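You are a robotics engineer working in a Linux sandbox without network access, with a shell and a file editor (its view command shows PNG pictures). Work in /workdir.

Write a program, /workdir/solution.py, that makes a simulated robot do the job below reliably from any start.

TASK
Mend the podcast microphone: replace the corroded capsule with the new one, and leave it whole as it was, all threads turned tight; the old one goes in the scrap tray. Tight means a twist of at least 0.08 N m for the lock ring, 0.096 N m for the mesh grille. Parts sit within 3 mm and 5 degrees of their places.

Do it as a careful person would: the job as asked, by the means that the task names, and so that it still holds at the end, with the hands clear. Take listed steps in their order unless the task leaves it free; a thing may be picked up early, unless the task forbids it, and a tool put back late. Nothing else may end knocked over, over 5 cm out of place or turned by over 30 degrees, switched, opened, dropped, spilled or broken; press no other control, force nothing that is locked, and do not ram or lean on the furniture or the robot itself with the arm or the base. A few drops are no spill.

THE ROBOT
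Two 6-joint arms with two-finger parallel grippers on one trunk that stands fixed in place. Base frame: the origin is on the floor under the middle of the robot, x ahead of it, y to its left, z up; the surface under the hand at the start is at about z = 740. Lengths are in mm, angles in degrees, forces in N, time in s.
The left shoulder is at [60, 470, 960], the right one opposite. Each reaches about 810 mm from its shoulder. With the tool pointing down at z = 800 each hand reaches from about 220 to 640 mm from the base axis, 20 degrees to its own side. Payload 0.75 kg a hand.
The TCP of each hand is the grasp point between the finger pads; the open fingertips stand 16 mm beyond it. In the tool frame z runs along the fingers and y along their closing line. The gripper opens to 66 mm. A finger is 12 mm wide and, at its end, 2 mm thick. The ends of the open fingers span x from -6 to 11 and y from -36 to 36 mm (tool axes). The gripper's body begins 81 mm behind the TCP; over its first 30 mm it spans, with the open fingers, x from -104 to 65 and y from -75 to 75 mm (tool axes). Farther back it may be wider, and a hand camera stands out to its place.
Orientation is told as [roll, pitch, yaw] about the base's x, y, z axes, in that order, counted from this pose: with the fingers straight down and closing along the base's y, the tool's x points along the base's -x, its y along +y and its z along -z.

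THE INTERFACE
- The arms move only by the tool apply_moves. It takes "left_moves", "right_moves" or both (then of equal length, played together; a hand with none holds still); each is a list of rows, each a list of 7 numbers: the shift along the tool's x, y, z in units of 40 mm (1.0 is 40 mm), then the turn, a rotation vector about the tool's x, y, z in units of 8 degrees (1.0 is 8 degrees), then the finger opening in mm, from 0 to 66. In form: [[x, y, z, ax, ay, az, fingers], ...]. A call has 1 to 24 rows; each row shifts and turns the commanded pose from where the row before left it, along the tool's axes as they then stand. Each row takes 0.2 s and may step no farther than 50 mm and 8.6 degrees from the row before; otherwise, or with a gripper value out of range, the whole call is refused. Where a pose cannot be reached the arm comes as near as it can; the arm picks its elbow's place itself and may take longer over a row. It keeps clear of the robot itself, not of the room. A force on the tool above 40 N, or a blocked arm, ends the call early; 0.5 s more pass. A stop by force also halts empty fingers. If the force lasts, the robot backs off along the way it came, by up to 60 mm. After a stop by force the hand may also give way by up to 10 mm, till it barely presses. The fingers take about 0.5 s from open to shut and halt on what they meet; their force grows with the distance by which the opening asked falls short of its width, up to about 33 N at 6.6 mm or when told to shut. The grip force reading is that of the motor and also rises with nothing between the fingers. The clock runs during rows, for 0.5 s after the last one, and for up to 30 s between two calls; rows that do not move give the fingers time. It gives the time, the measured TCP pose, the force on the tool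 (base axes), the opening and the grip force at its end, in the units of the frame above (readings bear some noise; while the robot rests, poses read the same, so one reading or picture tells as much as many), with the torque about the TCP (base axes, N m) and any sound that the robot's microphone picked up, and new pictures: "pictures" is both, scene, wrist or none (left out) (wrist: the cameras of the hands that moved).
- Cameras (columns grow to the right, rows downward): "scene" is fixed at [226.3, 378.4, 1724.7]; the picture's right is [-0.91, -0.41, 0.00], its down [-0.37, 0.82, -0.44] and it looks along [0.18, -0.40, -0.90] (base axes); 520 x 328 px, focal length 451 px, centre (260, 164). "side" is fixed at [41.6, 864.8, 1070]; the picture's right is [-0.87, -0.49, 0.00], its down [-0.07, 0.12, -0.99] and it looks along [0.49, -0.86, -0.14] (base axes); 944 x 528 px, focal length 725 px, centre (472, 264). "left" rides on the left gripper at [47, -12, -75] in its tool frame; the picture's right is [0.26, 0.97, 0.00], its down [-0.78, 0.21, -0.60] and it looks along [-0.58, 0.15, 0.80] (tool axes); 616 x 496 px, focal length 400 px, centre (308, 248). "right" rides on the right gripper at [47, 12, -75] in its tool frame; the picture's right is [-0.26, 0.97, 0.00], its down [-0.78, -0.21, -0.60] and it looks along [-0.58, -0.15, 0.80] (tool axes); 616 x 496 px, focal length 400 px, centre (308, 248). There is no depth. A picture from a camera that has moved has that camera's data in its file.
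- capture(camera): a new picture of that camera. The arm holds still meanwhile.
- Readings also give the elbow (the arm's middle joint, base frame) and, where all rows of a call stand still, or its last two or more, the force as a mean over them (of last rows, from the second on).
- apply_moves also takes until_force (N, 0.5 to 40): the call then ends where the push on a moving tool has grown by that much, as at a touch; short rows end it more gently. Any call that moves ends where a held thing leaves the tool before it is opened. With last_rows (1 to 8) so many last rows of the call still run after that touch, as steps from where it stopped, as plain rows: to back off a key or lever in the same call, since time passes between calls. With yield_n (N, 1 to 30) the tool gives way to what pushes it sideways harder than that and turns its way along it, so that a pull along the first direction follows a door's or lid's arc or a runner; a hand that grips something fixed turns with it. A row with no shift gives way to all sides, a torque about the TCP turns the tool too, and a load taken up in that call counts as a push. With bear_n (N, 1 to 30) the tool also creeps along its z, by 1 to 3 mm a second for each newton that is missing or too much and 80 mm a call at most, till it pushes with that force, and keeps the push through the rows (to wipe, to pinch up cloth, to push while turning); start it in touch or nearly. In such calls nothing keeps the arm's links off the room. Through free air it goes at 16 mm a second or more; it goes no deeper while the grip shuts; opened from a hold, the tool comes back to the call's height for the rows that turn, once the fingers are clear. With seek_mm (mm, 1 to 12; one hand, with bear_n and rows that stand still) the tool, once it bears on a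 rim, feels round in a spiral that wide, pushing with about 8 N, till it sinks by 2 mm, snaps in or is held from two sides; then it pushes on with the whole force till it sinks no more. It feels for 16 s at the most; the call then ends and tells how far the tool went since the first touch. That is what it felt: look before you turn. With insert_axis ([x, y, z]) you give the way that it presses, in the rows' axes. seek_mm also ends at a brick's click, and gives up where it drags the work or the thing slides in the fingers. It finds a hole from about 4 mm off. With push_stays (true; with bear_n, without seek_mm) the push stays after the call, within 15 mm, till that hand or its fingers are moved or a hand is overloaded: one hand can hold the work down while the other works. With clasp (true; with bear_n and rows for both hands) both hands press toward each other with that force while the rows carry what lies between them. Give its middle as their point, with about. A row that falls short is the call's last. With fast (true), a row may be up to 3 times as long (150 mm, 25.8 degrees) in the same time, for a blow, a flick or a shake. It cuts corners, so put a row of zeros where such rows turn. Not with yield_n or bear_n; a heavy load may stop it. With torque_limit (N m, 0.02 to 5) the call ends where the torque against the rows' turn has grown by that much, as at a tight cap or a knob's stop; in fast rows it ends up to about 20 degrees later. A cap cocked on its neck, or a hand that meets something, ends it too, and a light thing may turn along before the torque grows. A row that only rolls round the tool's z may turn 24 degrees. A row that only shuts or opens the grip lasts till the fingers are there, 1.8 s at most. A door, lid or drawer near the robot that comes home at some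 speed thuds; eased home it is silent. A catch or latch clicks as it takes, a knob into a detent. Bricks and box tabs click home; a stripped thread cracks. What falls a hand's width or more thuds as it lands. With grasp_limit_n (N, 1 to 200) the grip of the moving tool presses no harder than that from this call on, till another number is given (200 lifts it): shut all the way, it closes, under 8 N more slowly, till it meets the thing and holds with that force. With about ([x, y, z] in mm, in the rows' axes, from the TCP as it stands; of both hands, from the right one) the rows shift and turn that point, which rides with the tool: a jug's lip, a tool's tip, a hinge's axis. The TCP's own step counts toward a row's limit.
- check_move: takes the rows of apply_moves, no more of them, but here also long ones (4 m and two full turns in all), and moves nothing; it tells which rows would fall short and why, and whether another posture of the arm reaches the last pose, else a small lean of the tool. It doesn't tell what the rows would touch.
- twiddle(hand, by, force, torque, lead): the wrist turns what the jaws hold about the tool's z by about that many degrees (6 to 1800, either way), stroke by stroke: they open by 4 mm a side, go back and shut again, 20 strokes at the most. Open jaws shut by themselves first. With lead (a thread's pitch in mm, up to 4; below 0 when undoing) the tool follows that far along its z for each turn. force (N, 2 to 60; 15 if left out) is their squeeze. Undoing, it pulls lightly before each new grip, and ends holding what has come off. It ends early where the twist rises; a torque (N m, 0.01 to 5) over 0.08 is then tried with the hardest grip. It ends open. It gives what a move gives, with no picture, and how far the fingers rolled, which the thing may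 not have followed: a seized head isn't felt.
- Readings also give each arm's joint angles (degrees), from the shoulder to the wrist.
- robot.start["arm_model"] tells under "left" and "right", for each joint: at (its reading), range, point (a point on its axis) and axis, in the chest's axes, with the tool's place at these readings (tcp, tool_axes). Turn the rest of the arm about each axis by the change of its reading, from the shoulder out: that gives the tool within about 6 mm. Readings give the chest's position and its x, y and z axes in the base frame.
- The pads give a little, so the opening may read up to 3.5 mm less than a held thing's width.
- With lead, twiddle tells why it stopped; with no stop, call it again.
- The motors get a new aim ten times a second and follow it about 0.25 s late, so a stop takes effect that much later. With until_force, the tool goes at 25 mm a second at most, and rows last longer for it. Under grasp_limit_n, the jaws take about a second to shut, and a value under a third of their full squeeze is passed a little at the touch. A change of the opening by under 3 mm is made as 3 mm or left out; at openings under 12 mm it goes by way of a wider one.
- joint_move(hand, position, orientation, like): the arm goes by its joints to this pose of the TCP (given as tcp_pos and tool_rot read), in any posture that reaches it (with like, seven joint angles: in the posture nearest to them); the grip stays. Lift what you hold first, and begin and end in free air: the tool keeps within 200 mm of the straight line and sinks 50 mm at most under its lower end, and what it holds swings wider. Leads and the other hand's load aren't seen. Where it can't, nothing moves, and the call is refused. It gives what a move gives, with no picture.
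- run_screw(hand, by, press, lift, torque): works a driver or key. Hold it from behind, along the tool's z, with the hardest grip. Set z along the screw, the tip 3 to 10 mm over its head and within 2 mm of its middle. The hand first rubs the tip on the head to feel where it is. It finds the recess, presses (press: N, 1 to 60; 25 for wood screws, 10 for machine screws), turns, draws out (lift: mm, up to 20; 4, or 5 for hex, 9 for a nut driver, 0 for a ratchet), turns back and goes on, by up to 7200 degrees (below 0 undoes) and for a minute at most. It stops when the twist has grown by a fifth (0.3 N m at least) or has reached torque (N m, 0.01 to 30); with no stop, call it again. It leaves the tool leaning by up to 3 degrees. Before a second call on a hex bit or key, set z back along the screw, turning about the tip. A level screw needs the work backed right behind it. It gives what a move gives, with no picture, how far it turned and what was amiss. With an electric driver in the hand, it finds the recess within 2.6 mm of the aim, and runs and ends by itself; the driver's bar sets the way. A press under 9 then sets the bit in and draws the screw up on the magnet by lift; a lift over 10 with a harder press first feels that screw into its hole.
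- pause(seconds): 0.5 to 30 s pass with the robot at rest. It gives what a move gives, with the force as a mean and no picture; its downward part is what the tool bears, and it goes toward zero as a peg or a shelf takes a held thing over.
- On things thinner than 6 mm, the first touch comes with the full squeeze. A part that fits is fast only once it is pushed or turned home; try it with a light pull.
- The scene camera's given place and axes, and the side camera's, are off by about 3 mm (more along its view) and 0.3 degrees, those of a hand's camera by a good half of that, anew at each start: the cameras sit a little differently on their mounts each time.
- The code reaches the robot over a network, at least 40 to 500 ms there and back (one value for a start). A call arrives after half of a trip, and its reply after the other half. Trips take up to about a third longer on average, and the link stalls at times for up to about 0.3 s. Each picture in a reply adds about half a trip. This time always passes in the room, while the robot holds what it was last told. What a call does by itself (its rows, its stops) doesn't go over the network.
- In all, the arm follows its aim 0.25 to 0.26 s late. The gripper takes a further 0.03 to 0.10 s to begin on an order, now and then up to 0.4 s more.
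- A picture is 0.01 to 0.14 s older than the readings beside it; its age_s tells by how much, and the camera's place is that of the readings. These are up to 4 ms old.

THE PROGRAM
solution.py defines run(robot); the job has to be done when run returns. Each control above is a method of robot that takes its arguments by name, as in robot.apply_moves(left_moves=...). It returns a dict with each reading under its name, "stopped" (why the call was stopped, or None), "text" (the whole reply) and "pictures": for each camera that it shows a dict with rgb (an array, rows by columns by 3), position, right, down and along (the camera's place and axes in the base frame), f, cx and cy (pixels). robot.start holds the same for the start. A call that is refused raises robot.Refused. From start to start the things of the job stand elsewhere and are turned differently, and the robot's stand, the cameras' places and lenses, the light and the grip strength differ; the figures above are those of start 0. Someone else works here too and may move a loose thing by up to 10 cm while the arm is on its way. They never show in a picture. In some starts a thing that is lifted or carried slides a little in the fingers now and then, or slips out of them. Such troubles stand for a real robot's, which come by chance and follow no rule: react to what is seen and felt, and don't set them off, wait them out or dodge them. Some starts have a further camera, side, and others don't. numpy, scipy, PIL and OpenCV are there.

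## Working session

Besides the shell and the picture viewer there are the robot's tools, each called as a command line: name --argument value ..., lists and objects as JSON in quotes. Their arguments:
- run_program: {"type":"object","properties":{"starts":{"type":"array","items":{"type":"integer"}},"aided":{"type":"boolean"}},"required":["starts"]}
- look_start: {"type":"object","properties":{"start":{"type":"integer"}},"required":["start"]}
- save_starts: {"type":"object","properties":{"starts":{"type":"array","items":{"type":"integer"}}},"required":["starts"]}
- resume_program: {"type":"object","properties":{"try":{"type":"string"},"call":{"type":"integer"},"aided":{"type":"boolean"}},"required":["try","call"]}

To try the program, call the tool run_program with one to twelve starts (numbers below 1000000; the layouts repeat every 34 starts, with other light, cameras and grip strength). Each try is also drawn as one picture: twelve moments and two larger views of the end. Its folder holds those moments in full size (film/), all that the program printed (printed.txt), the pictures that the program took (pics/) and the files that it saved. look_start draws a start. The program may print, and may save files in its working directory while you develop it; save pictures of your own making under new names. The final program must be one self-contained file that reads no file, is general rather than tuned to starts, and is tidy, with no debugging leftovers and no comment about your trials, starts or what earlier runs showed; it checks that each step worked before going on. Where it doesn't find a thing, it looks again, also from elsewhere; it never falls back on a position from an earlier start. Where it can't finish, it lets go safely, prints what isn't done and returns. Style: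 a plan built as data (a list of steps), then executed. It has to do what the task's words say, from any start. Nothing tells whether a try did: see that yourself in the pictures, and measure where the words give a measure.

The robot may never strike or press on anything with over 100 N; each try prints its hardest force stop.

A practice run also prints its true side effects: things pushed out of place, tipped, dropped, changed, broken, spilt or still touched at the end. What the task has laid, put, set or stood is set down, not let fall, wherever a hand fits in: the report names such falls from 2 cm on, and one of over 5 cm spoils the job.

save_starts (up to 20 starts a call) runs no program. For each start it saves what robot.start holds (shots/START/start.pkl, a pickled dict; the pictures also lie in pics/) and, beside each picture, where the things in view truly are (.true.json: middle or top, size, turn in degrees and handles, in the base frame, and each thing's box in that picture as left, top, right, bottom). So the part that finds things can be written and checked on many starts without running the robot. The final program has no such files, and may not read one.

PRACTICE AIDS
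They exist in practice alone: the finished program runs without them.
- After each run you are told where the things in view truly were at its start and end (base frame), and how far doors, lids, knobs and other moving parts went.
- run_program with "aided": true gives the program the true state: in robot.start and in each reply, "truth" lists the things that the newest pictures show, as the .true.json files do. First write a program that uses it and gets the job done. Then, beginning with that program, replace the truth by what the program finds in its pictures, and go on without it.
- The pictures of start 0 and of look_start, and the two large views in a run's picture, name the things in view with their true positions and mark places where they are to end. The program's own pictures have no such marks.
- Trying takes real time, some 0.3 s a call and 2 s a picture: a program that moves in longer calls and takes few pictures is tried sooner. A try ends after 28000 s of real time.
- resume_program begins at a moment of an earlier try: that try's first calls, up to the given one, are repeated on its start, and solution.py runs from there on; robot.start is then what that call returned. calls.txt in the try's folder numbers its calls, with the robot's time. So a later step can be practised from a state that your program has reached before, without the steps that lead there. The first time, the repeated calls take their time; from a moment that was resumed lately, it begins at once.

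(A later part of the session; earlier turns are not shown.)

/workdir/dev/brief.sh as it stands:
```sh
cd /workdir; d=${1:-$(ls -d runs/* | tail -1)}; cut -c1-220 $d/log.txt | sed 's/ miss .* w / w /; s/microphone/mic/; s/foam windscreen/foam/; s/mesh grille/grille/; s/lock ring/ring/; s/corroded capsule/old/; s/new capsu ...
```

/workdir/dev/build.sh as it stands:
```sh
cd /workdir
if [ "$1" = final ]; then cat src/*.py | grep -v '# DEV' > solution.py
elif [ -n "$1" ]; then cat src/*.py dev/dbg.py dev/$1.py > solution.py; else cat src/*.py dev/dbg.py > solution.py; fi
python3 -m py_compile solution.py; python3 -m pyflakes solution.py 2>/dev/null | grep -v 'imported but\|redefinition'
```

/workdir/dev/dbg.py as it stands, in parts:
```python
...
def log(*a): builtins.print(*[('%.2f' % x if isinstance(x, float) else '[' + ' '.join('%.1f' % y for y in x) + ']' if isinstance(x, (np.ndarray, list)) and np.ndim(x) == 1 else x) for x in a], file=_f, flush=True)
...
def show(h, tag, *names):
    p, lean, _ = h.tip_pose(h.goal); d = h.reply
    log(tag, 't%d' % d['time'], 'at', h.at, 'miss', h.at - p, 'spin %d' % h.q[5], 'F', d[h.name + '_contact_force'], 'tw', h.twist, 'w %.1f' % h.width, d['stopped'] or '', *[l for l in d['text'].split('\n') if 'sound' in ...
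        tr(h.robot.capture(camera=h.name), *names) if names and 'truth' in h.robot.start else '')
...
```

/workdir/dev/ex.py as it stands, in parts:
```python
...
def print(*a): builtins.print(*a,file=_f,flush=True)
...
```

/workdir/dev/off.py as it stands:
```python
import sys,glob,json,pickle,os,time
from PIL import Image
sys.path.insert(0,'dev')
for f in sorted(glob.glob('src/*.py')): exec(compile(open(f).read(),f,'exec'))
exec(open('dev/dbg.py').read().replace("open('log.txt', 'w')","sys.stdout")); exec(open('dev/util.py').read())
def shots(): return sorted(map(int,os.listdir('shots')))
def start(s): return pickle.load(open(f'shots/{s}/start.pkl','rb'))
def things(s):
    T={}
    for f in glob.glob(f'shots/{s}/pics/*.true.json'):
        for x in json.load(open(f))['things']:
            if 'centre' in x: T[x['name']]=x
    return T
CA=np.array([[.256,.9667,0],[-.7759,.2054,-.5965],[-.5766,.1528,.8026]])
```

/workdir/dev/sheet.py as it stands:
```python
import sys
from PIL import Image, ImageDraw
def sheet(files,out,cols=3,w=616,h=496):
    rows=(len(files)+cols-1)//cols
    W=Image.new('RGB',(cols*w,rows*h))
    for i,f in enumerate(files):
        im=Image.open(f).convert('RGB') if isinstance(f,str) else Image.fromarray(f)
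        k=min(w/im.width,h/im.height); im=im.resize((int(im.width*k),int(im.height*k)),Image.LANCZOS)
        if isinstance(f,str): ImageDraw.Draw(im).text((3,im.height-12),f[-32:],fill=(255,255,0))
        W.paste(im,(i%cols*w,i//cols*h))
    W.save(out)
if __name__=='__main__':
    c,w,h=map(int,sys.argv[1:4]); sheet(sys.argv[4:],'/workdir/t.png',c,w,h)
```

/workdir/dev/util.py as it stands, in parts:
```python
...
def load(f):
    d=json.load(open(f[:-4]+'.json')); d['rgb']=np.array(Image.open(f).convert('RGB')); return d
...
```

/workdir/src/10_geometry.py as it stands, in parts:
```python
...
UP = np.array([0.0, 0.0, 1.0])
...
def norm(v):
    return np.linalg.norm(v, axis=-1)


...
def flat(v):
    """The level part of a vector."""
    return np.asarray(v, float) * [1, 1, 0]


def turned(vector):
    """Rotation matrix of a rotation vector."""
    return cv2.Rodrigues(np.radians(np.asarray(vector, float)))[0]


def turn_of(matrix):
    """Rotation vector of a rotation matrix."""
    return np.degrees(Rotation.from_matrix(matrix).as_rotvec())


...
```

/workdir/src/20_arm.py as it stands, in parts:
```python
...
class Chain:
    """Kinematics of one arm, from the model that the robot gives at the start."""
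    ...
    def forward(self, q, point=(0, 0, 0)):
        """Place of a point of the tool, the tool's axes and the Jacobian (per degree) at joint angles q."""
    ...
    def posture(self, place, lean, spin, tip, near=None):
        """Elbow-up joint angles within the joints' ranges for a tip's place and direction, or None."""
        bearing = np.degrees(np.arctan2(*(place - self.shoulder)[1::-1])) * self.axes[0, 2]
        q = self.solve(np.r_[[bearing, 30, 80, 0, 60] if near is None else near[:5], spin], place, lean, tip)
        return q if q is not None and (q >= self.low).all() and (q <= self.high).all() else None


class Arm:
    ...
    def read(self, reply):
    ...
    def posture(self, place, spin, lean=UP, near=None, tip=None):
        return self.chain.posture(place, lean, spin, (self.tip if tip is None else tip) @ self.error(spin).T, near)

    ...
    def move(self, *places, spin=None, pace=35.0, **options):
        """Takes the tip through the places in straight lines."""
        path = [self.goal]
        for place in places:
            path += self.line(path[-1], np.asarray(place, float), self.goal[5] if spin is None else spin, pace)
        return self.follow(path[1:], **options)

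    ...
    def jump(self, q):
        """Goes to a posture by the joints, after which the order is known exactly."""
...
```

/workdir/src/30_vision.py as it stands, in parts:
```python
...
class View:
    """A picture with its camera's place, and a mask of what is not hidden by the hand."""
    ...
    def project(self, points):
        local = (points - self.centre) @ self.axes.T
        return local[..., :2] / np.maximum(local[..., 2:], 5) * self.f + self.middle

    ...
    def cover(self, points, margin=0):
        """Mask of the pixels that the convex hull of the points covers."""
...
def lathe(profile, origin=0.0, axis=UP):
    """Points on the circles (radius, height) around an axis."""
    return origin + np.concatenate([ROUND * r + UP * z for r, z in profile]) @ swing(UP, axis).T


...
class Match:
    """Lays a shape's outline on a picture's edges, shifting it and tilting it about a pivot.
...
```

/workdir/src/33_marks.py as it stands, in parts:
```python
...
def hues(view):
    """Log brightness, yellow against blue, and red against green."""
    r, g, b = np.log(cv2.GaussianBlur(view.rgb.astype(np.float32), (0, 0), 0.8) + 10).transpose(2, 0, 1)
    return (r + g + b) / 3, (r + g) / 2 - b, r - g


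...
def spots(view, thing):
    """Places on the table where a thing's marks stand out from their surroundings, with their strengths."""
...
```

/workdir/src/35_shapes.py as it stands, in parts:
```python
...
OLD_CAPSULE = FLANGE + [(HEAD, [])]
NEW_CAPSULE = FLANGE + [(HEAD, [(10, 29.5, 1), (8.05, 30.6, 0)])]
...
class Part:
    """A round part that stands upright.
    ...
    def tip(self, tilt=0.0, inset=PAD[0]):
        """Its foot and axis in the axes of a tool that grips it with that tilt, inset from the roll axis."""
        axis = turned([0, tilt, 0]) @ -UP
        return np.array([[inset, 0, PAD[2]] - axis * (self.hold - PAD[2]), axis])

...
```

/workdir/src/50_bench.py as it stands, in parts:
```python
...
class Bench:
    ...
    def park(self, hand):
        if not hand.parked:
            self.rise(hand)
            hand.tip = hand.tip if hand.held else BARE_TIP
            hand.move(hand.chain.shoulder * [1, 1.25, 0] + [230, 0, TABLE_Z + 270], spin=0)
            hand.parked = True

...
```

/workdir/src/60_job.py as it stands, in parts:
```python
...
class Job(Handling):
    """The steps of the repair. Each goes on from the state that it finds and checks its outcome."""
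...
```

View /workdir/t.png

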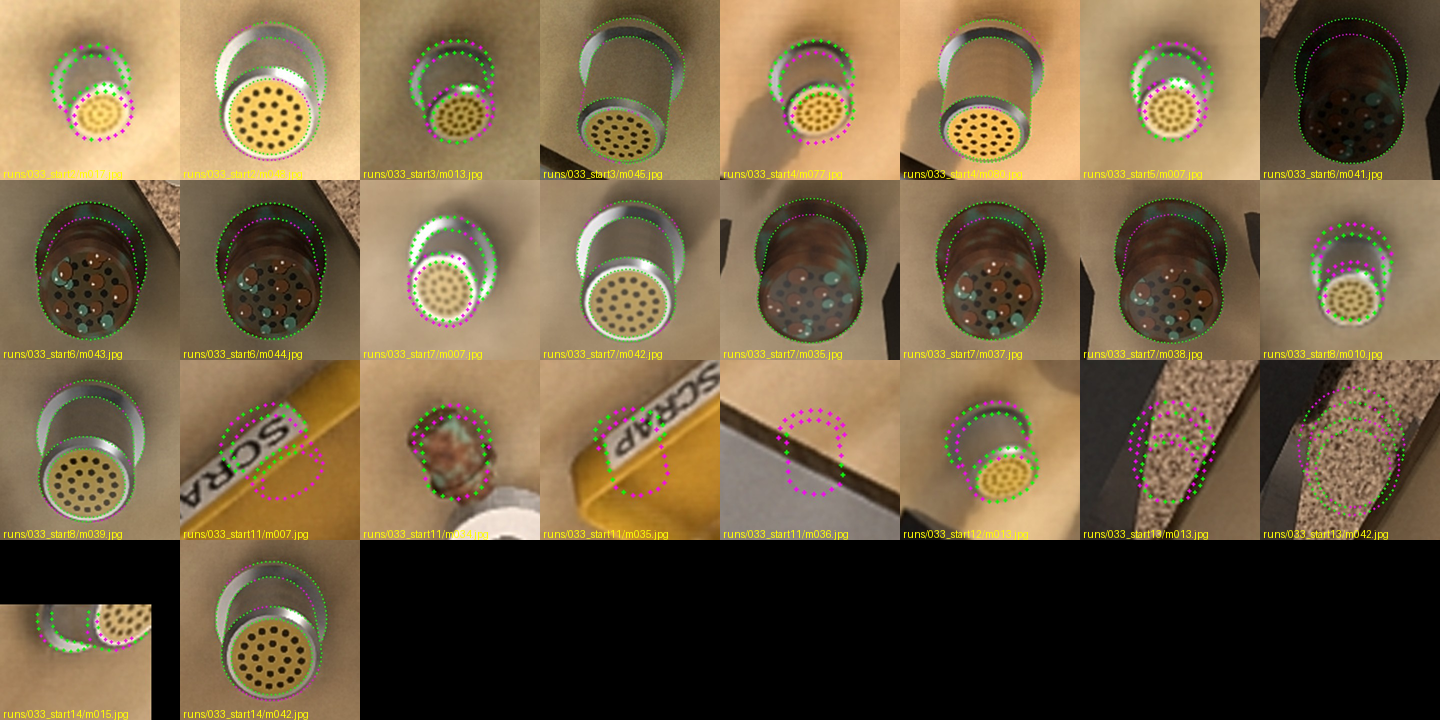

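View /workdir/runs/033_start6/film.png

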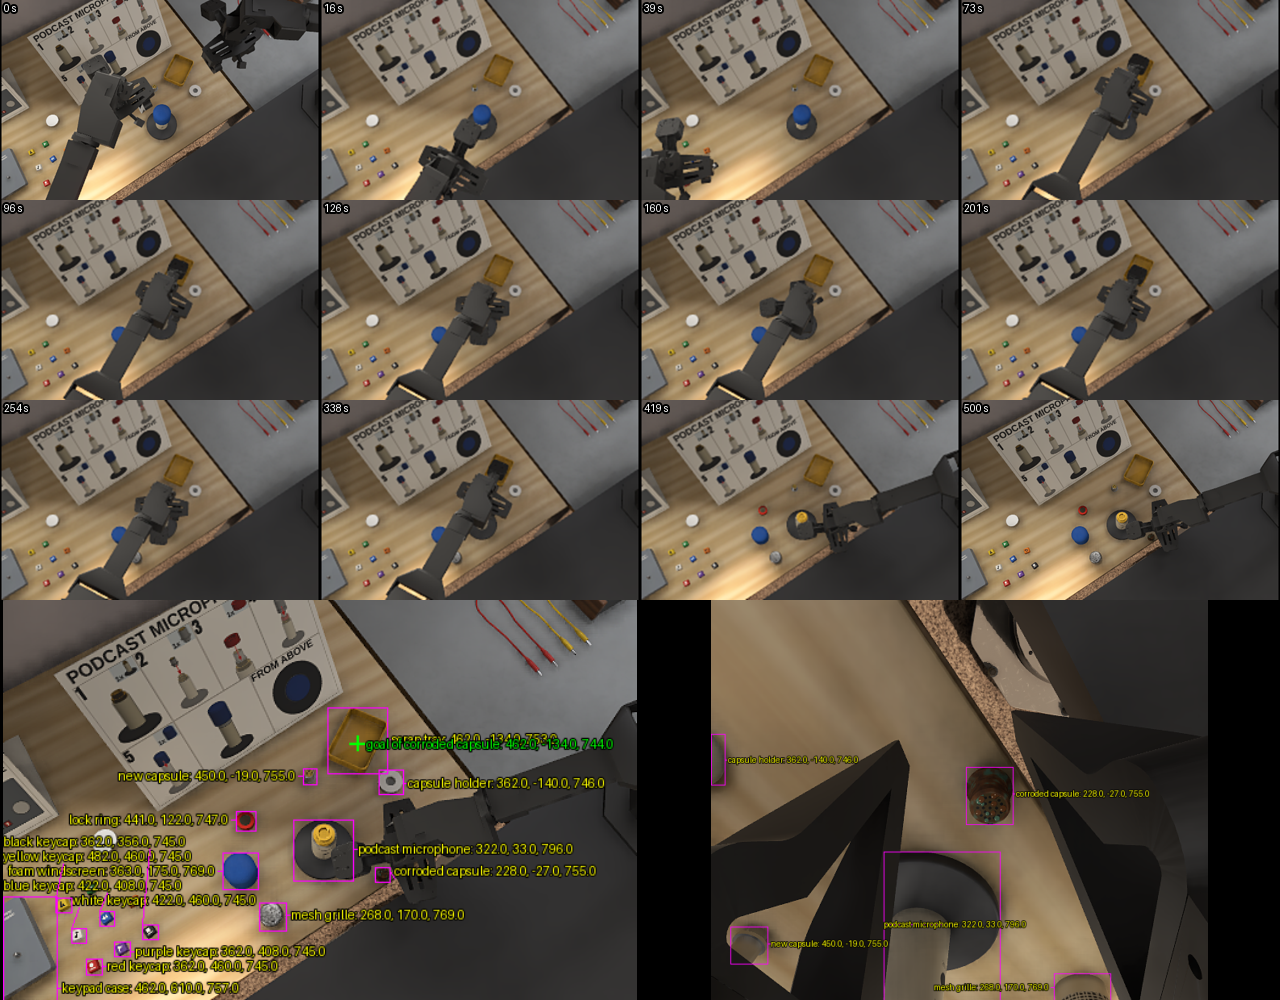

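```bash
cd /workdir; cat > dev/p9.py <<'E'
def run(robot):
    B=Job(robot); R=B.right; log(robot.start['text'][:600]); R.skew=turned([-2.1,-2.2,-.2]); R.opening=36; R.jump(R.q); R.tip=B.old.tip(0); show(R,'now')
    R.move([233.5,-32,742],pace=8); show(R,'down'); log(R.reply['text'][:900])
    # where does the robot keep clear of itself?
    for h in B.hands:
        h.tip=B.old.tip(0)
    R.move([300,-100,950])
    for h in (R,B.left):
      for y in (0,100,200):
       for spin in (0,90):
        out=[]
        for x in (220,240,260,280,300):
            q=h.posture(np.array([x,y if h is B.left else -y,740.]),spin)
            p,a,_=h.chain.forward(h.order); p2,a2,_=h.chain.forward(q)
            r=robot.check_move(**{h.name+'_moves':[[*map(float,np.r_[a.T@(p2-p)/40,turn_of(a.T@a2)/8]),40.]]})
            out.append(r['text'][:110] if len(out)<1 and y==0 and spin==0 else r['text'][:12])
        log(h.name,y,spin,str(out))
      B.park(R) if h is R and 0 else R.move([300,-500,1000])
E
sh dev/build.sh p9
```

```text
(no output)
```

resume_program --try "033_start6" --call 262

```text
start 6: the program ran to its end; ended at 529 s after 67 calls; force stops 0; side effects: none; picture: runs/034_start6/film.png
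truly, at the start (base frame, mm): podcast microphone middle [322.0, 33.0, 796.0], turned -113.0 degrees; new capsule middle [450.0, -19.0, 755.0], turned 128.0 degrees; foam windscreen middle [322.0, 33.0, 876.0], turned -113.0 degrees; mesh grille middle [322.0, 33.0, 864.0], turned -113.0 degrees; scrap tray top [462.0, -134.0, 744.0], turned 121.0 degrees; capsule holder middle [362.0, -140.0, 746.0], turned 90.0 degrees; scrap tray middle [462.0, -134.0, 753.0], turned 121.0 degrees; black keycap middle [362.0, 356.0, 745.0], turned -84.0 degrees; orange keycap middle [422.0, 356.0, 745.0], turned -99.0 degrees; leaflet middle [651.0, 43.0, 873.0], turned -87.0 degrees; purple keycap middle [362.0, 408.0, 745.0], turned -92.0 degrees; blue keycap middle [422.0, 408.0, 745.0], turned -84.0 degrees; jog wheel middle [542.0, 350.0, 748.0], turned 90.0 degrees; green keycap middle [482.0, 408.0, 745.0], turned -90.0 degrees
truly, at the end (base frame, mm): podcast microphone middle [322.0, 33.0, 796.0], turned -112.0 degrees; new capsule middle [450.0, -19.0, 755.0], turned 128.0 degrees; foam windscreen middle [363.0, 175.0, 769.0], turned -99.0 degrees; lock ring middle [441.0, 122.0, 747.0], turned 99.0 degrees; mesh grille middle [268.0, 170.0, 769.0], turned 79.0 degrees; corroded capsule middle [228.0, -27.0, 755.0], turned -124.0 degrees; scrap tray top [462.0, -134.0, 744.0], turned 121.0 degrees; red keycap middle [362.0, 460.0, 745.0], turned -94.0 degrees; keypad case middle [462.0, 610.0, 757.0], turned -90.0 degrees; white keycap middle [422.0, 460.0, 745.0], turned -99.0 degrees; purple keycap middle [362.0, 408.0, 745.0], turned -92.0 degrees; blue keycap middle [422.0, 408.0, 745.0], turned -84.0 degrees; yellow keycap middle [482.0, 460.0, 745.0],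 turned -92.0 degrees; black keycap middle [362.0, 356.0, 745.0], turned -84.0 degrees; switch holder middle [412.0, 810.0, 746.0], turned -90.0 degrees; green keycap middle [482.0, 408.0, 745.0], turned -90.0 degrees
```

```bash
cd /workdir; cat $(ls -d runs/* | tail -1)/log.txt | cut -c1-400
```

```text
time: 495.4
left_tcp_pos: [291.9, 589.0, 1009.0]
left_tool_rot: [3.2, 2.7, 24.1]
left_contact_force: [0.7, 0.4, 0.0]
left_wrist_torque: [0.0, 0.0, -0.01]
left_gripper_width: 35.9
left_grip_force: 0.1
left_joint angles: [-24.6, -15.9, 0.0, 116.8, -3.3, 81.8, -0.1]
left_elbow: [37.0, 460.1, 1264.9]
right_tcp_pos: [222.9, -68.5, 843.6]
right_tool_rot: [-3.0, 12.4, 70.9]
right_contact_force: [-1.8, -6.4, -0.9]
right_wrist_torque: [0.07, -0.07, 0.06]
right_gripper_width: 65.9
right_grip_force: 0.1
right_joint angles: [69.5, 32.6, 0.0, 85.7, -3.5, 74.0, -0.5]
right_elbow: [134.0, -272.0, 1180.8]
rig
now t497 at [221.0 -75.0 814.3] miss [0.3 1.6 0.7] spin 0 F [0.2 1.3 -0.2] tw 0.03 w 65.9  
down t499 at [224.2 -59.4 785.9] miss [-9.3 -27.4 43.9] spin 0 F [0.7 1.9 2.3] tw -0.06 w 35.9  
time: 499.4
left_tcp_pos: [291.9, 589.0, 1009.0]
left_tool_rot: [3.2, 2.7, 24.1]
left_contact_force: [0.4, 0.3, -1.4]
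left_wrist_torque: [-0.02, -0.01, 0.04]
left_gripper_width: 35.9
left_grip_force: 0.0
left_joint angles: [-24.6, -15.9, 0.0, 116.8, -3.3, 81.8, -0.1]
left_elbow: [37.0, 460.1, 1264.9]
right_tcp_pos: [226.0, -53.2, 816.4]
right_tool_rot: [-2.5, 8.6, 71.2]
right_contact_force: [0.7, 1.9, 2.3]
right_wrist_torque: [-0.06, 0.02, -0.06]
right_gripper_width: 35.9
right_grip_force: 0.1
right_joint angles: [69.5, 35.3, 0.0, 86.1, -3.0, 67.1, -0.6]
right_elbow: [138.0, -261.8, 1170.0]
right hand out of reach, approached as far as the arm can: row 5 (row 5: the arm would meet the robot's body; short by 7.0 mm and 1.0 degrees)
right joints allow a turn about the tool's z of: [170.0, -170.0]
chest position: [0.1, 0.2, 960.0]
chest axes: [[1.0, 0.0, 0.0], [0.0, 1.0, 0.0], [0.0, 0.0, 1.
right 0 0 ["right hand would fall short: row 1 (row 1: the arm would meet the robot's body; short by 12.0 mm and 1.0 degre", 'every row is', 'every row is', 'every row is', 'every row is']
right 0 90 ['every row is', 'every row is', 'every row is', 'every row is', 'every row is']
right 100 0 ['right hand w', 'every row is', 'every row is', 'every row is', 'every row is']
right 100 90 ['every row is', 'every row is', 'every row is', 'every row is', 'every row is']
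right 200 0 ['every row is', 'every row is', 'every row is', 'every row is', 'every row is']
right 200 90 ['every row is', 'every row is', 'every row is', 'every row is', 'every row is']
left 0 0 ["left hand would fall short: row 1 (row 1: the arm would meet the robot's body; short by 54.0 mm and 8.0 degree", 'every row is', 'every row is', 'every row is', 'every row is']
left 0 90 ['every row is', 'every row is', 'every row is', 'every row is', 'every row is']
left 100 0 ['left hand wo', 'every row is', 'every row is', 'every row is', 'every row is']
left 100 90 ['every row is', 'every row is', 'every row is', 'every row is', 'every row is']
left 200 0 ['left hand wo', 'every row is', 'every row is', 'every row is', 'every row is']
left 200 90 ['left hand wo', 'every row is', 'every row is', 'every row is', 'every row is']
```

```bash
cd /workdir; cat > /tmp/s.py <<'E'
import re,glob,numpy as np
for d in sorted(glob.glob('runs/033_*'))+['runs/032_start9']:
    L=open(d+'/log.txt').read().split('\n'); down={}; out=[]
    for l in L:
        m=re.match(r'set down t\d+ at \[(\S+) (\S+) .* T (\w+ \w+)',l)
        if m: down[m.group(3)]=np.array([float(m.group(1)),float(m.group(2))])
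        m=re.match(r'grip (\w+ \w+) t\d+ at \[(\S+) (\S+) (\S+)\]',l)
        if m and m.group(1) in down and float(m.group(4))<760:
            e=np.array([float(m.group(2)),float(m.group(3))])-down.pop(m.group(1))
            if np.hypot(*e)>8: out.append('%s moved %s'%(m.group(1),e.round()))
        m=re.match(r'  #\d+ hold (\w+ \w+).* d \[(.*)\] score (\S+)',l)
        if m:
            c=np.array(m.group(2).split(),float)
            if abs(c[2])>3 or abs(c[4])>4 or float(m.group(3))<.5: out.append('%s slid %s %s'%(m.group(1),c,m.group(3)))
    print(d,out)
E
python3 /tmp/s.py; b() { sh dev/brief.sh runs/033_start$1 | cut -c1-150; }; b 8 | sed -n '/put the grille on/,/tighten the gr/p' ; b 3 | sed -n '/tighten the gr/,/push the/p'; b 7 | sed -n '/push the/,$p' | grep -v 'down 1[34]'
```

```text
runs/033_start10 []
runs/033_start11 ['foam windscreen slid [ 0.9 -0.2  3.7 -0.  -1.9] 0.80']
runs/033_start12 []
runs/033_start13 []
runs/033_start14 ['mesh grille slid [ 0.2 -0.1  0.2 -0.3 -0.3] 0.42']
runs/033_start2 ['new capsule slid [-1.9  0.6  3.2 -0.1  6.3] 0.71', 'new capsule slid [ 2.5 -0.4 -3.4 -0.2 -6.2] 0.75', 'lock ring moved [31. 83.]']
runs/033_start3 []
runs/033_start4 ['new capsule slid [-5.8  0.1  2.7 -0.   9.7] 0.59', 'new capsule slid [ 1.2  0.4  6.8 -0.1 -6.8] 0.74']
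runs/033_start5 []
runs/033_start6 []
runs/033_start7 ['foam windscreen slid [ 1.  -0.2 -3.2  0.3 -2.8] 0.79']
runs/033_start8 []
runs/032_start9 ['new capsule slid [-3.1  0.3  3.3 -0.1  5.8] 0.71', 'new capsule slid [ 2.5 -0.3 -2.9 -0.2 -6.2] 0.81']
== put the grille on t590
way grille left 0
  #59 see grille [283.4 129.8 736.9] d [0.3 -0.4 -1.8 -0.4 -0.2] score 0.55 dbt 0.40
  #60 see grille [282.9 130.1 738.6] d [-0.4 0.4 1.7 0.1 -0.3] score 0.51 dbt 0.27
grip grille t613 at [285.9 130.6 737.9] w 39.6  
  #61 hold grille [4.3 -0.0 34.1] [-0.3 0.2] d [-0.0 0.0 -0.2 0.2 0.0] score 0.68
  #62 hold grille [4.4 -0.0 34.2] [-0.5 0.3] d [-0.0 0.1 0.1 0.1 0.2] score 0.62
  #63 see mic [316.4 -11.0 738.6] d [-0.3 -0.6 -0.5 0.1 -0.2] score 0.96 dbt 0.13
  down 133 [2.4 1.1 131.6]
  down 129 [2.7 0.5 126.5]
  down 125 [2.7 0.3 122.8]
  down 121 [2.5 0.4 119.0]
  down 117 [2.9 -0.0 118.6]
  down 113 [3.6 -0.9 117.8]
CAUGHT t634 at [320.0 -12.0 856.4] w 39.6  T grille 320 -10 888 y108 t3 | micro 316 -10 796 y-71 t0
  #64 hold grille [6.2 -0.3 33.1] [-4.5 1.0] d [0.1 0.0 -0.9 0.7 3.9] score 0.59
  #65 see mic [316.2 -11.0 738.7] d [-0.2 0.1 0.1 0.0 -0.1] score 0.99 dbt 0.16
  down 117 [1.8 0.4 115.0]
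  down 113 [1.8 -0.1 111.5]
  down 109 [1.6 0.1 107.6]
  down 105 [1.6 0.6 103.2]
  down 101 [0.8 0.2 101.3]
  down 97 [0.5 -0.3 98.1]
  down 93 [0.4 -0.7 97.2]
put on t659 at [315.9 -12.1 836.2] w 56.6  T grille 316 -10 867 y107 t0 | micro 316 -10 796 y-71 t0
  #66 see mic [316.1 -10.8 738.8] d [-0.1 0.1 0.1 -0.1 -0.1] score 0.76 dbt 0.09
  #67 see grille [316.3 -11.1 836.6] d [0.1 -0.2 -0.2 0.2 0.1] score 0.65 dbt 0.26
rise 2.85
== tighten the grille t659
== tighten the grille t894
  #76 see mic [493.7 151.1 739.6] d [-0.5 0.1 0.3 -0.1 -0.1] score 0.70 dbt 0.07
grip grille t917 at [493.1 151.9 837.7] w 39.3  
  idle 0.086 twists 4
stroke 0.00 t935 at [492.9 154.5 836.5] w 57.4  T micro 493 153 796 y-97 t0 | grille 493 153 866 y133 t0
  #77 see mic [493.7 152.5 739.4] d [-0.0 1.5 -0.2 0.1 0.1] score 0.71 dbt 0.07
grip grille t958 at [492.9 153.4 836.3] w 39.5  
  idle 0.086 twists 1
stroke 0.00 t977 at [493.1 155.5 835.3] w 57.6  T micro 493 154 796 y-96 t0 | grille 493 154 865 y175 t0
  #78 see mic [493.8 153.8 739.4] d [0.1 1.2 -0.0 0.0 -0.0] score 0.70 dbt 0.07
grip grille t999 at [492.9 154.9 836.5] w 39.7  
  idle 0.087 twists 5 1 4 3
stroke 0.00 t1021 at [493.9 156.2 834.0] w 56.6  T micro 493 155 796 y-95 t0 | grille 493 155 865 y-143 t0
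  #79 see mic [494.2 154.8 739.3] d [0.4 1.1 -0.1 -0.0 0.1] score 0.68 dbt 0.07
grip grille t1036 at [493.4 156.2 835.1] w 39.9  
  idle 0.086 twists 6 6 6 5 0 4 7 10 5 3 4 2 4 2 3 8 9 5 10 11 7 6 9 2 7 5 12 11 12 12 14 12 18 19 16 19 18
stroke 0.19 t1084 at [492.6 155.8 833.8] w 56.8  T micro 492 155 796 y-97 t0 | grille 492 155 864 y91 t0
  #80 see mic [493.0 154.6 739.3] d [-1.3 -0.3 0.0 0.0 0.1] score 0.72 dbt 0.09
  #81 see grille [493.2 154.6 834.1] d [0.1 0.0 -0.1 -0.1 0.3] score 0.65 dbt 0.23
rise -0.13
== push the foam on t1084
== push the foam on t948
way foam left 0
  #77 see foam [410.5 237.8 739.6] d [0.3 -0.0 0.3 0.2 -0.1] score 0.96 dbt 0.26
  #78 see foam [410.5 237.8 739.2] d [0.0 0.0 -0.4 0.2 -0.2] score 0.92 dbt 0.19
STOPPED t976 at [410.8 237.5 739.1] w 50.4 stopped in row 3 (left hand): the held thing left the tool; the commanded pose is now the measured one 
grip foam t977 at [411.6 237.3 739.0] w 50.4  
  #79 hold foam [3.1 0.5 40.9] [-0.2 -0.7] d [-1.1 0.1 0.0 -0.7 0.0] score 0.88
  #80 hold foam [3.2 0.6 40.7] [-0.2 -1.0] d [0.1 -0.0 -0.1 -0.3 -0.0] score 0.94
  #81 see mic [369.5 95.7 740.2] d [-0.4 0.1 -0.5 -0.0 0.0] score 0.82 dbt 0.53
  down 152 [-0.9 1.9 150.0]
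  down 128 [-0.5 1.0 129.3]
  down 124 [-0.2 0.6 122.3]
  down 120 [-0.1 0.6 121.2]
  down 116 [-0.1 0.4 118.4]
  down 112 [0.3 0.2 115.7]
  down 108 [0.4 0.1 115.0]
CAUGHT t1011 at [369.9 95.7 855.2] w 53.6  T foam 369 96 886 y-104 t3 | micro 370 95 796 y-102 t0
  #82 hold foam [2.5 0.2 37.5] [2.6 -0.7] d [1.0 -0.2 -3.2 0.3 -2.8] score 0.79
  #83 see mic [369.7 95.8 740.6] d [0.2 0.2 0.4 -0.1 -0.1] score 0.87 dbt 0.54
  down 115 [0.3 0.0 115.0]
  down 111 [-0.8 0.1 111.3]
  down 107 [-0.8 -0.0 108.0]
  down 103 [-0.6 -0.2 107.7]
  down 99 [-0.1 -0.7 107.5]
put on t1030 at [369.6 95.6 848.4] w 65.5  T foam 370 95 876 y-104 t0 | micro 370 95 796 y-102 t0
  #84 see mic [370.1 95.6 740.6] d [0.4 -0.2 0.0 0.0 0.2] score 0.95 dbt 0.08
  #85 see foam [370.0 95.6 847.6] d [-0.0 -0.0 0.0 0.1 0.0] score 0.91 dbt 0.20
rise 0.02
== take the hands away t1030
```

```bash
cd /workdir; for s in 2 3 7 8 14; do grep -B1 'stroke 0\.[1-9]' runs/033_start$s/log.txt | grep -v '^--' | sed 's/ at .* F / F /; s/ T micro.*| / /' | cut -c1-170; done; cat > /tmp/s.py <<'E'
import re,glob,numpy as np
np.set_printoptions(precision=2,suppress=True)
S=[]
for d in sorted(glob.glob('runs/03[23]_*')):
    cur=[]
    for l in open(d+'/log.txt'):
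        m=re.match(r'  down (-?\d+) \[(.*)\]',l)
        if m: cur.append(np.array(m.group(2).split(),float)-[0,0,int(m.group(1))]); h=int(m.group(1)) if len(cur)==1 else h
        elif cur:
            if len(cur)>3 and (h in range(20,24) or h in range(130,137)): S.append(np.array(cur[:4])); print(d[9:],h,' | '.join('%.1f %.1f %.1f'%tuple(c) for c in cur[:4]))
            cur=[]
S=np.array(S); print(S.std(0), np.diff(S,axis=1).std(0))
E
python3 /tmp/s.py
```

```text
  idle 0.075 twists 1 8 4 0 10 -1 5 4 2 3 4 3 6 6 4 4 10 2 8 3 7 11 12 9 13 10 13 19 17 15 33
stroke 0.22 t636 F [5.8 -5.7 -0.1] tw 0.08 w 48.8  lock ring 473 125 852 y115 t0
  idle 0.076 twists 4 4 6 3 8 7 1 6 3 6 6 3 5 4 7 0 2 7 6 0 0 7 3 3 6 2 5 6 4 8 9 6 9 8 14 13 16 16 21 16 17 23
stroke 0.19 t855 F [0.9 -0.7 -0.4] tw 0.06 w 57.0  mesh grille 473 125 864 y118 t0
  idle 0.087 twists 2 4 5 5 3 5 0 6 2 3 6 0 5 3 2 1 5 7 9 13 7 17 12 12 7 14 12 15 15 17 19 37
stroke 0.25 t830 F [2.1 -2.3 -0.8] tw 0.07 w 49.0  lock ring 493 151 852 y85 t0
  idle 0.086 twists 6 6 6 5 0 4 7 10 5 3 4 2 4 2 3 8 9 5 10 11 7 6 9 2 7 5 12 11 12 12 14 12 18 19 16 19 18
stroke 0.19 t1084 F [-1.8 1.0 -1.9] tw 0.10 w 56.8  mesh grille 492 155 864 y91 t0
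  idle 0.088 twists 0 3 3 0 3 3 -2 2 4 1 0 2 13 12 12 8 10 33
stroke 0.18 t697 F [-1.2 -0.1 -0.4] tw 0.05 w 48.9  lock ring 370 95 852 y86 t0
  idle 0.083 twists 0 8 7 3 7 7 2 3 1 2 -2 1 4 4 6 4 3 2 7 10 5 9 -7 5 6 13 12 15 15 15 16 19 16 24
stroke 0.20 t948 F [-1.2 -0.3 -2.4] tw 0.04 w 56.7  mesh grille 370 95 864 y65 t0
  idle 0.076 twists 0 4 3 3 0 3 4 7 3 4 6 5 9 7 11 13 15 14 15 17 15 15 20 21
stroke 0.19 t590 F [0.8 -2.2 -0.9] tw 0.03 w 48.8  lock ring 316 -10 852 y114 t0
  idle 0.069 twists 3 3 1 1 6 1 4 0 3 2 4 6 3 8 4 5 3 5 5 7 11 4 8 12 16 12 13 18 13 17 20 18 18
stroke 0.20 t793 F [-5.5 8.3 -0.4] tw 0.12 w 57.4  mesh grille 316 -10 864 y95 t0
  idle 0.089 twists 3 5 6 6 6 1 5 1 -2 -3 2 -1 1 -4 -1 -1 4 11 11 7 11 17 10 13 11 6 0 14 18 19 30
stroke 0.23 t673 F [-1.3 0.6 -1.3] tw 0.08 w 49.1  lock ring 453 206 852 y87 t0
start9 133 -0.1 0.7 -1.0 | -0.3 1.1 -0.7 | -0.6 1.2 -0.1 | -0.2 1.2 -0.7
start9 133 2.3 -0.1 2.0 | 0.3 2.0 -0.6 | 0.3 1.8 -0.8 | 0.2 1.8 -1.4
start11 22 2.0 -4.7 -2.3 | 1.1 -5.1 -3.4 | 0.8 -5.2 -2.3 | 0.4 -5.1 -4.3
start13 22 -0.8 2.6 -2.7 | -0.7 2.7 -2.0 | -1.8 4.0 -5.4 | 0.2 2.2 -1.3
start14 22 -0.6 -0.6 -0.4 | -1.0 -0.6 -0.5 | -1.4 -0.3 -0.1 | -2.1 0.4 -1.2
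start14 133 0.4 0.5 -1.3 | 0.9 -0.0 -0.2 | 0.2 0.1 -0.2 | 0.2 -0.0 0.2
start14 133 -0.8 -1.0 -1.2 | -0.2 -0.8 -0.8 | -0.1 -1.4 -0.7 | -0.0 -1.5 -0.4
start2 22 -4.1 -1.3 -2.8 | -4.1 -1.5 -3.2 | -3.1 -2.0 -1.3 | -2.8 -2.0 0.9
start2 133 -0.3 -0.7 -1.3 | -1.0 -0.2 -1.0 | -0.6 -0.3 -0.6 | -0.1 -0.6 -0.2
start2 133 -1.0 -0.6 -0.6 | -1.5 -0.3 -3.4 | -1.3 -0.3 -2.7 | -1.5 -0.0 -1.5
start3 22 -1.5 1.8 -1.9 | -1.8 2.5 -1.1 | -2.3 3.1 -0.9 | -2.7 3.6 -2.0
start3 133 0.0 2.2 -3.4 | 0.6 2.0 -0.5 | 0.3 2.3 -0.1 | -0.1 0.9 1.9
start3 133 -0.8 0.6 -0.2 | -0.3 2.3 -1.4 | -0.2 2.0 -0.4 | -0.3 1.8 -0.2
start4 22 -4.5 6.7 -11.3 | -4.0 6.2 -10.6 | -3.8 5.9 -9.7 | -3.7 6.2 -10.2
start5 22 -2.5 -1.5 0.7 | -2.6 -1.4 -0.1 | -2.6 -1.2 0.5 | -2.8 -0.9 -1.0
start7 22 -0.2 -0.7 -1.3 | -0.7 -1.7 -2.8 | -0.9 -1.5 -2.3 | -0.3 -0.9 -1.4
start7 133 1.5 0.6 -1.7 | 1.3 0.6 -1.7 | 1.7 0.1 -1.1 | 1.4 -0.7 1.6
start7 133 1.7 2.0 -0.9 | 1.7 1.7 -0.6 | 2.5 1.1 0.0 | 1.7 1.8 -1.1
start8 22 0.9 0.4 -3.5 | 1.0 0.5 -3.4 | -0.1 2.0 -6.3 | 1.2 -0.0 -2.9
start8 133 0.5 0.1 0.0 | 0.8 0.4 -1.0 | 0.6 0.3 -0.8 | 0.7 0.1 -0.8
start8 133 2.4 1.1 -1.4 | 2.7 0.5 -2.5 | 2.7 0.3 -2.2 | 2.5 0.4 -2.0
[[1.81 2.1  2.49]
 [1.71 2.17 2.22]
 [1.66 2.29 2.44]
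 [1.6  2.18 2.41]] [[0.6  0.7  1.25]
 [0.51 0.54 1.17]
 [0.63 0.74 1.6 ]]
```

```bash
cd /workdir; for s in 4 11 3; do grep -E '^(lift|  down 4 )' runs/033_start$s/log.txt | sed 's/.* t\([0-9]*\) at.*miss/t\1 miss/; s/ spin.*//' | tr '\n' ';'; echo; done; grep -c . runs/033_start4/calls.txt; cat dev/util.py | head -40; python3 - <<'E'
import os; os.chdir('/workdir'); exec(open('dev/off.py').read())
for s in (0,4,11):
    S=start(s); c=Chain(S,'left'); q=np.array(S['left_joint angles'])[c.used]; p,a,_=c.forward(q); print(s,p-S['left_tcp_pos'],c.low,c.high); 
print(c.points,c.axes,c.tcp)
E
```

```text
t67 miss [-0.5 -0.8 -0.9];  down 4 [0.2 -1.1 2.3];t214 miss [1.0 0.5 -1.2];  down 4 [-0.3 3.0 1.8];t354 miss [0.3 0.2 -1.2];  down 4 [0.9 1.7 0.6];t410 miss [0.4 -0.2 -2.0];
t55 miss [-0.3 1.1 -0.0];  down 4 [2.8 1.7 3.0];t185 miss [-0.4 -0.6 -0.8];  down 4 [1.1 1.9 1.6];t321 miss [1.6 -0.6 -1.3];  down 4 [6.5 0.9 2.8];t365 miss [0.6 -0.7 -0.3];  down 4 [-0.4 -2.6 4.0];
t80 miss [-0.4 0.5 -0.1];  down 4 [2.4 -1.0 5.1];t279 miss [1.0 0.3 -0.5];  down 4 [-0.0 2.7 2.7];t430 miss [1.7 -0.5 1.9];  down 4 [3.6 -1.8 5.3];t488 miss [1.0 1.1 -0.8];
402
import json,glob,os,sys
from PIL import Image
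def load(f):
    d=json.load(open(f[:-4]+'.json')); d['rgb']=np.array(Image.open(f).convert('RGB')); return d
from sheet import sheet
0 [-0.2 -0.5 -0.2] [-172. -101.   22. -172. -102. -172.] [172.  67. 175. 172. 123. 172.]
4 [-0.   0.   0.5] [-172. -101.   22. -172. -102. -172.] [172.  67. 175. 172. 123. 172.]
11 [ 0.4 -0.1  0. ] [-172. -101.   22. -172. -102. -172.] [172.  67. 175. 172. 123. 172.]
[[  59.9  469.8  912. ]
 [  59.9  469.8  960.1]
 [ 119.   400.  1252. ]
 [ 245.   251.6 1297.7]
 [ 307.9  177.3 1320.5]
 [ 306.4  178.8 1215.8]] [[ 0.   0.  -1. ]
 [ 0.8  0.6  0. ]
 [ 0.8  0.6  0. ]
 [-0.6  0.7 -0.2]
 [ 0.8  0.6 -0. ]
 [ 0.  -0.   1. ]] [ 305.2  180.1 1120.8]
```

```bash
cd /workdir; cat > dev/c1.py <<'E'
import os,re; os.chdir('/workdir'); exec(open('dev/off.py').read())
# dataset of candidate matches for capsules: true and false
def views(d):
    txt=open(d+'/log.txt').read()
    for f in sorted(glob.glob(d+'/pics/*_left.png')): yield f,View(load(f))
D=[]
olds={6:(228,-27),7:(308,-37),11:(372,-20)}
new=Part("new",NEW_CAPSULE,(speckle_marks,27,6),0,0,0,0)
for s in (2,3,4,5,6,7,8,10,11,12,13,14):
    d='runs/033_start%d'%s; T=things(s); c=np.r_[T['new capsule']['centre'][:2],740.]
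    for k,(f,v) in enumerate(views(d)):
        if v.centre[2]<1010 and min(norm(flat(v.centre-c)), norm(v.centre[:2]-olds.get(s,(0,0))))>110: continue
        if k>22 and s not in olds and k%3 and v.centre[2]>1010: continue
        for p,r in spots(v,new)[:7]:
            if not(200<p[0]<660): continue
            kind='new' if norm(p-c)<38 else 'old' if s in olds and norm(p[:2]-olds[s])<30 else 'x'
            m=Match(v,OLD_CAPSULE if kind=='old' else NEW_CAPSULE,p,UP,v.centre,(4,4,3,1,1))
            if m.score>.42: D.append((s,f,kind,m.score,m.origin,m.axis))
pickle.dump(D,open('/tmp/D.pkl','wb')); print(len(D))
E
time python3 dev/c1.py; cat > dev/c2.py <<'E'
import os,re; os.chdir('/workdir'); exec(open('dev/off.py').read())
D=pickle.load(open('/tmp/D.pkl','rb')); ims=[]
D.sort(key=lambda x:(x[2],x[0])); cnt={}
for s,f,kind,sc,o,a in D:
    key=(s,kind,tuple((o[:2]//40).astype(int)) if kind=='x' else 0); cnt[key]=cnt.get(key,0)+1
    if cnt[key]>(1 if kind=='x' else 3): continue
    v=View(load(f)); H=hues(v); P=[(12.5,8.5),(12.5,11),(10,30)]
    ins=v.cover(lathe(P,o,a),-1); top=v.cover(lathe([(6.5,30.6)],o,a)); out=v.cover(lathe([(26,0),(22,35)],o,a))&~v.cover(lathe(P,o,a),3)
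    if top.sum()<5: continue
    u=v.project(o+a*18); h=v.f*24/norm(o-v.centre)
    im=np.array(Image.fromarray(v.rgb).crop((int(u[0]-h),int(u[1]-h),int(u[0]+h),int(u[1]+h))).resize((110,110)))
    t=['%d%s %d'%(s,kind,100*sc),'L%d R%d'%(100*(np.median(H[0][ins])-np.median(H[0][out])),100*((H[2]-.5*H[1])[ins].mean()-(H[2]-.5*H[1])[out].mean())),'G%d Y%d'%(100*(H[1][top].mean()-H[1][ins&~top].mean()),100*(H[1][ins&~top].mean()-np.median(H[1][out])))]
    im=np.r_[im,np.zeros((40,110,3),np.uint8)]
    for i,x in enumerate(t): cv2.putText(im,x,(2,121+13*i),0,.42,(255,255,0),1)
    ims.append(im)
ims+=[0*ims[0]]*(-len(ims)%13)
Image.fromarray(np.concatenate([np.concatenate(ims[i:i+13],1) for i in range(0,len(ims),13)])).save('t.png')
E
python3 dev/c2.py
```

```text
329
real	1m28.249s
user	2m39.583s
sys	0m6.881s
```

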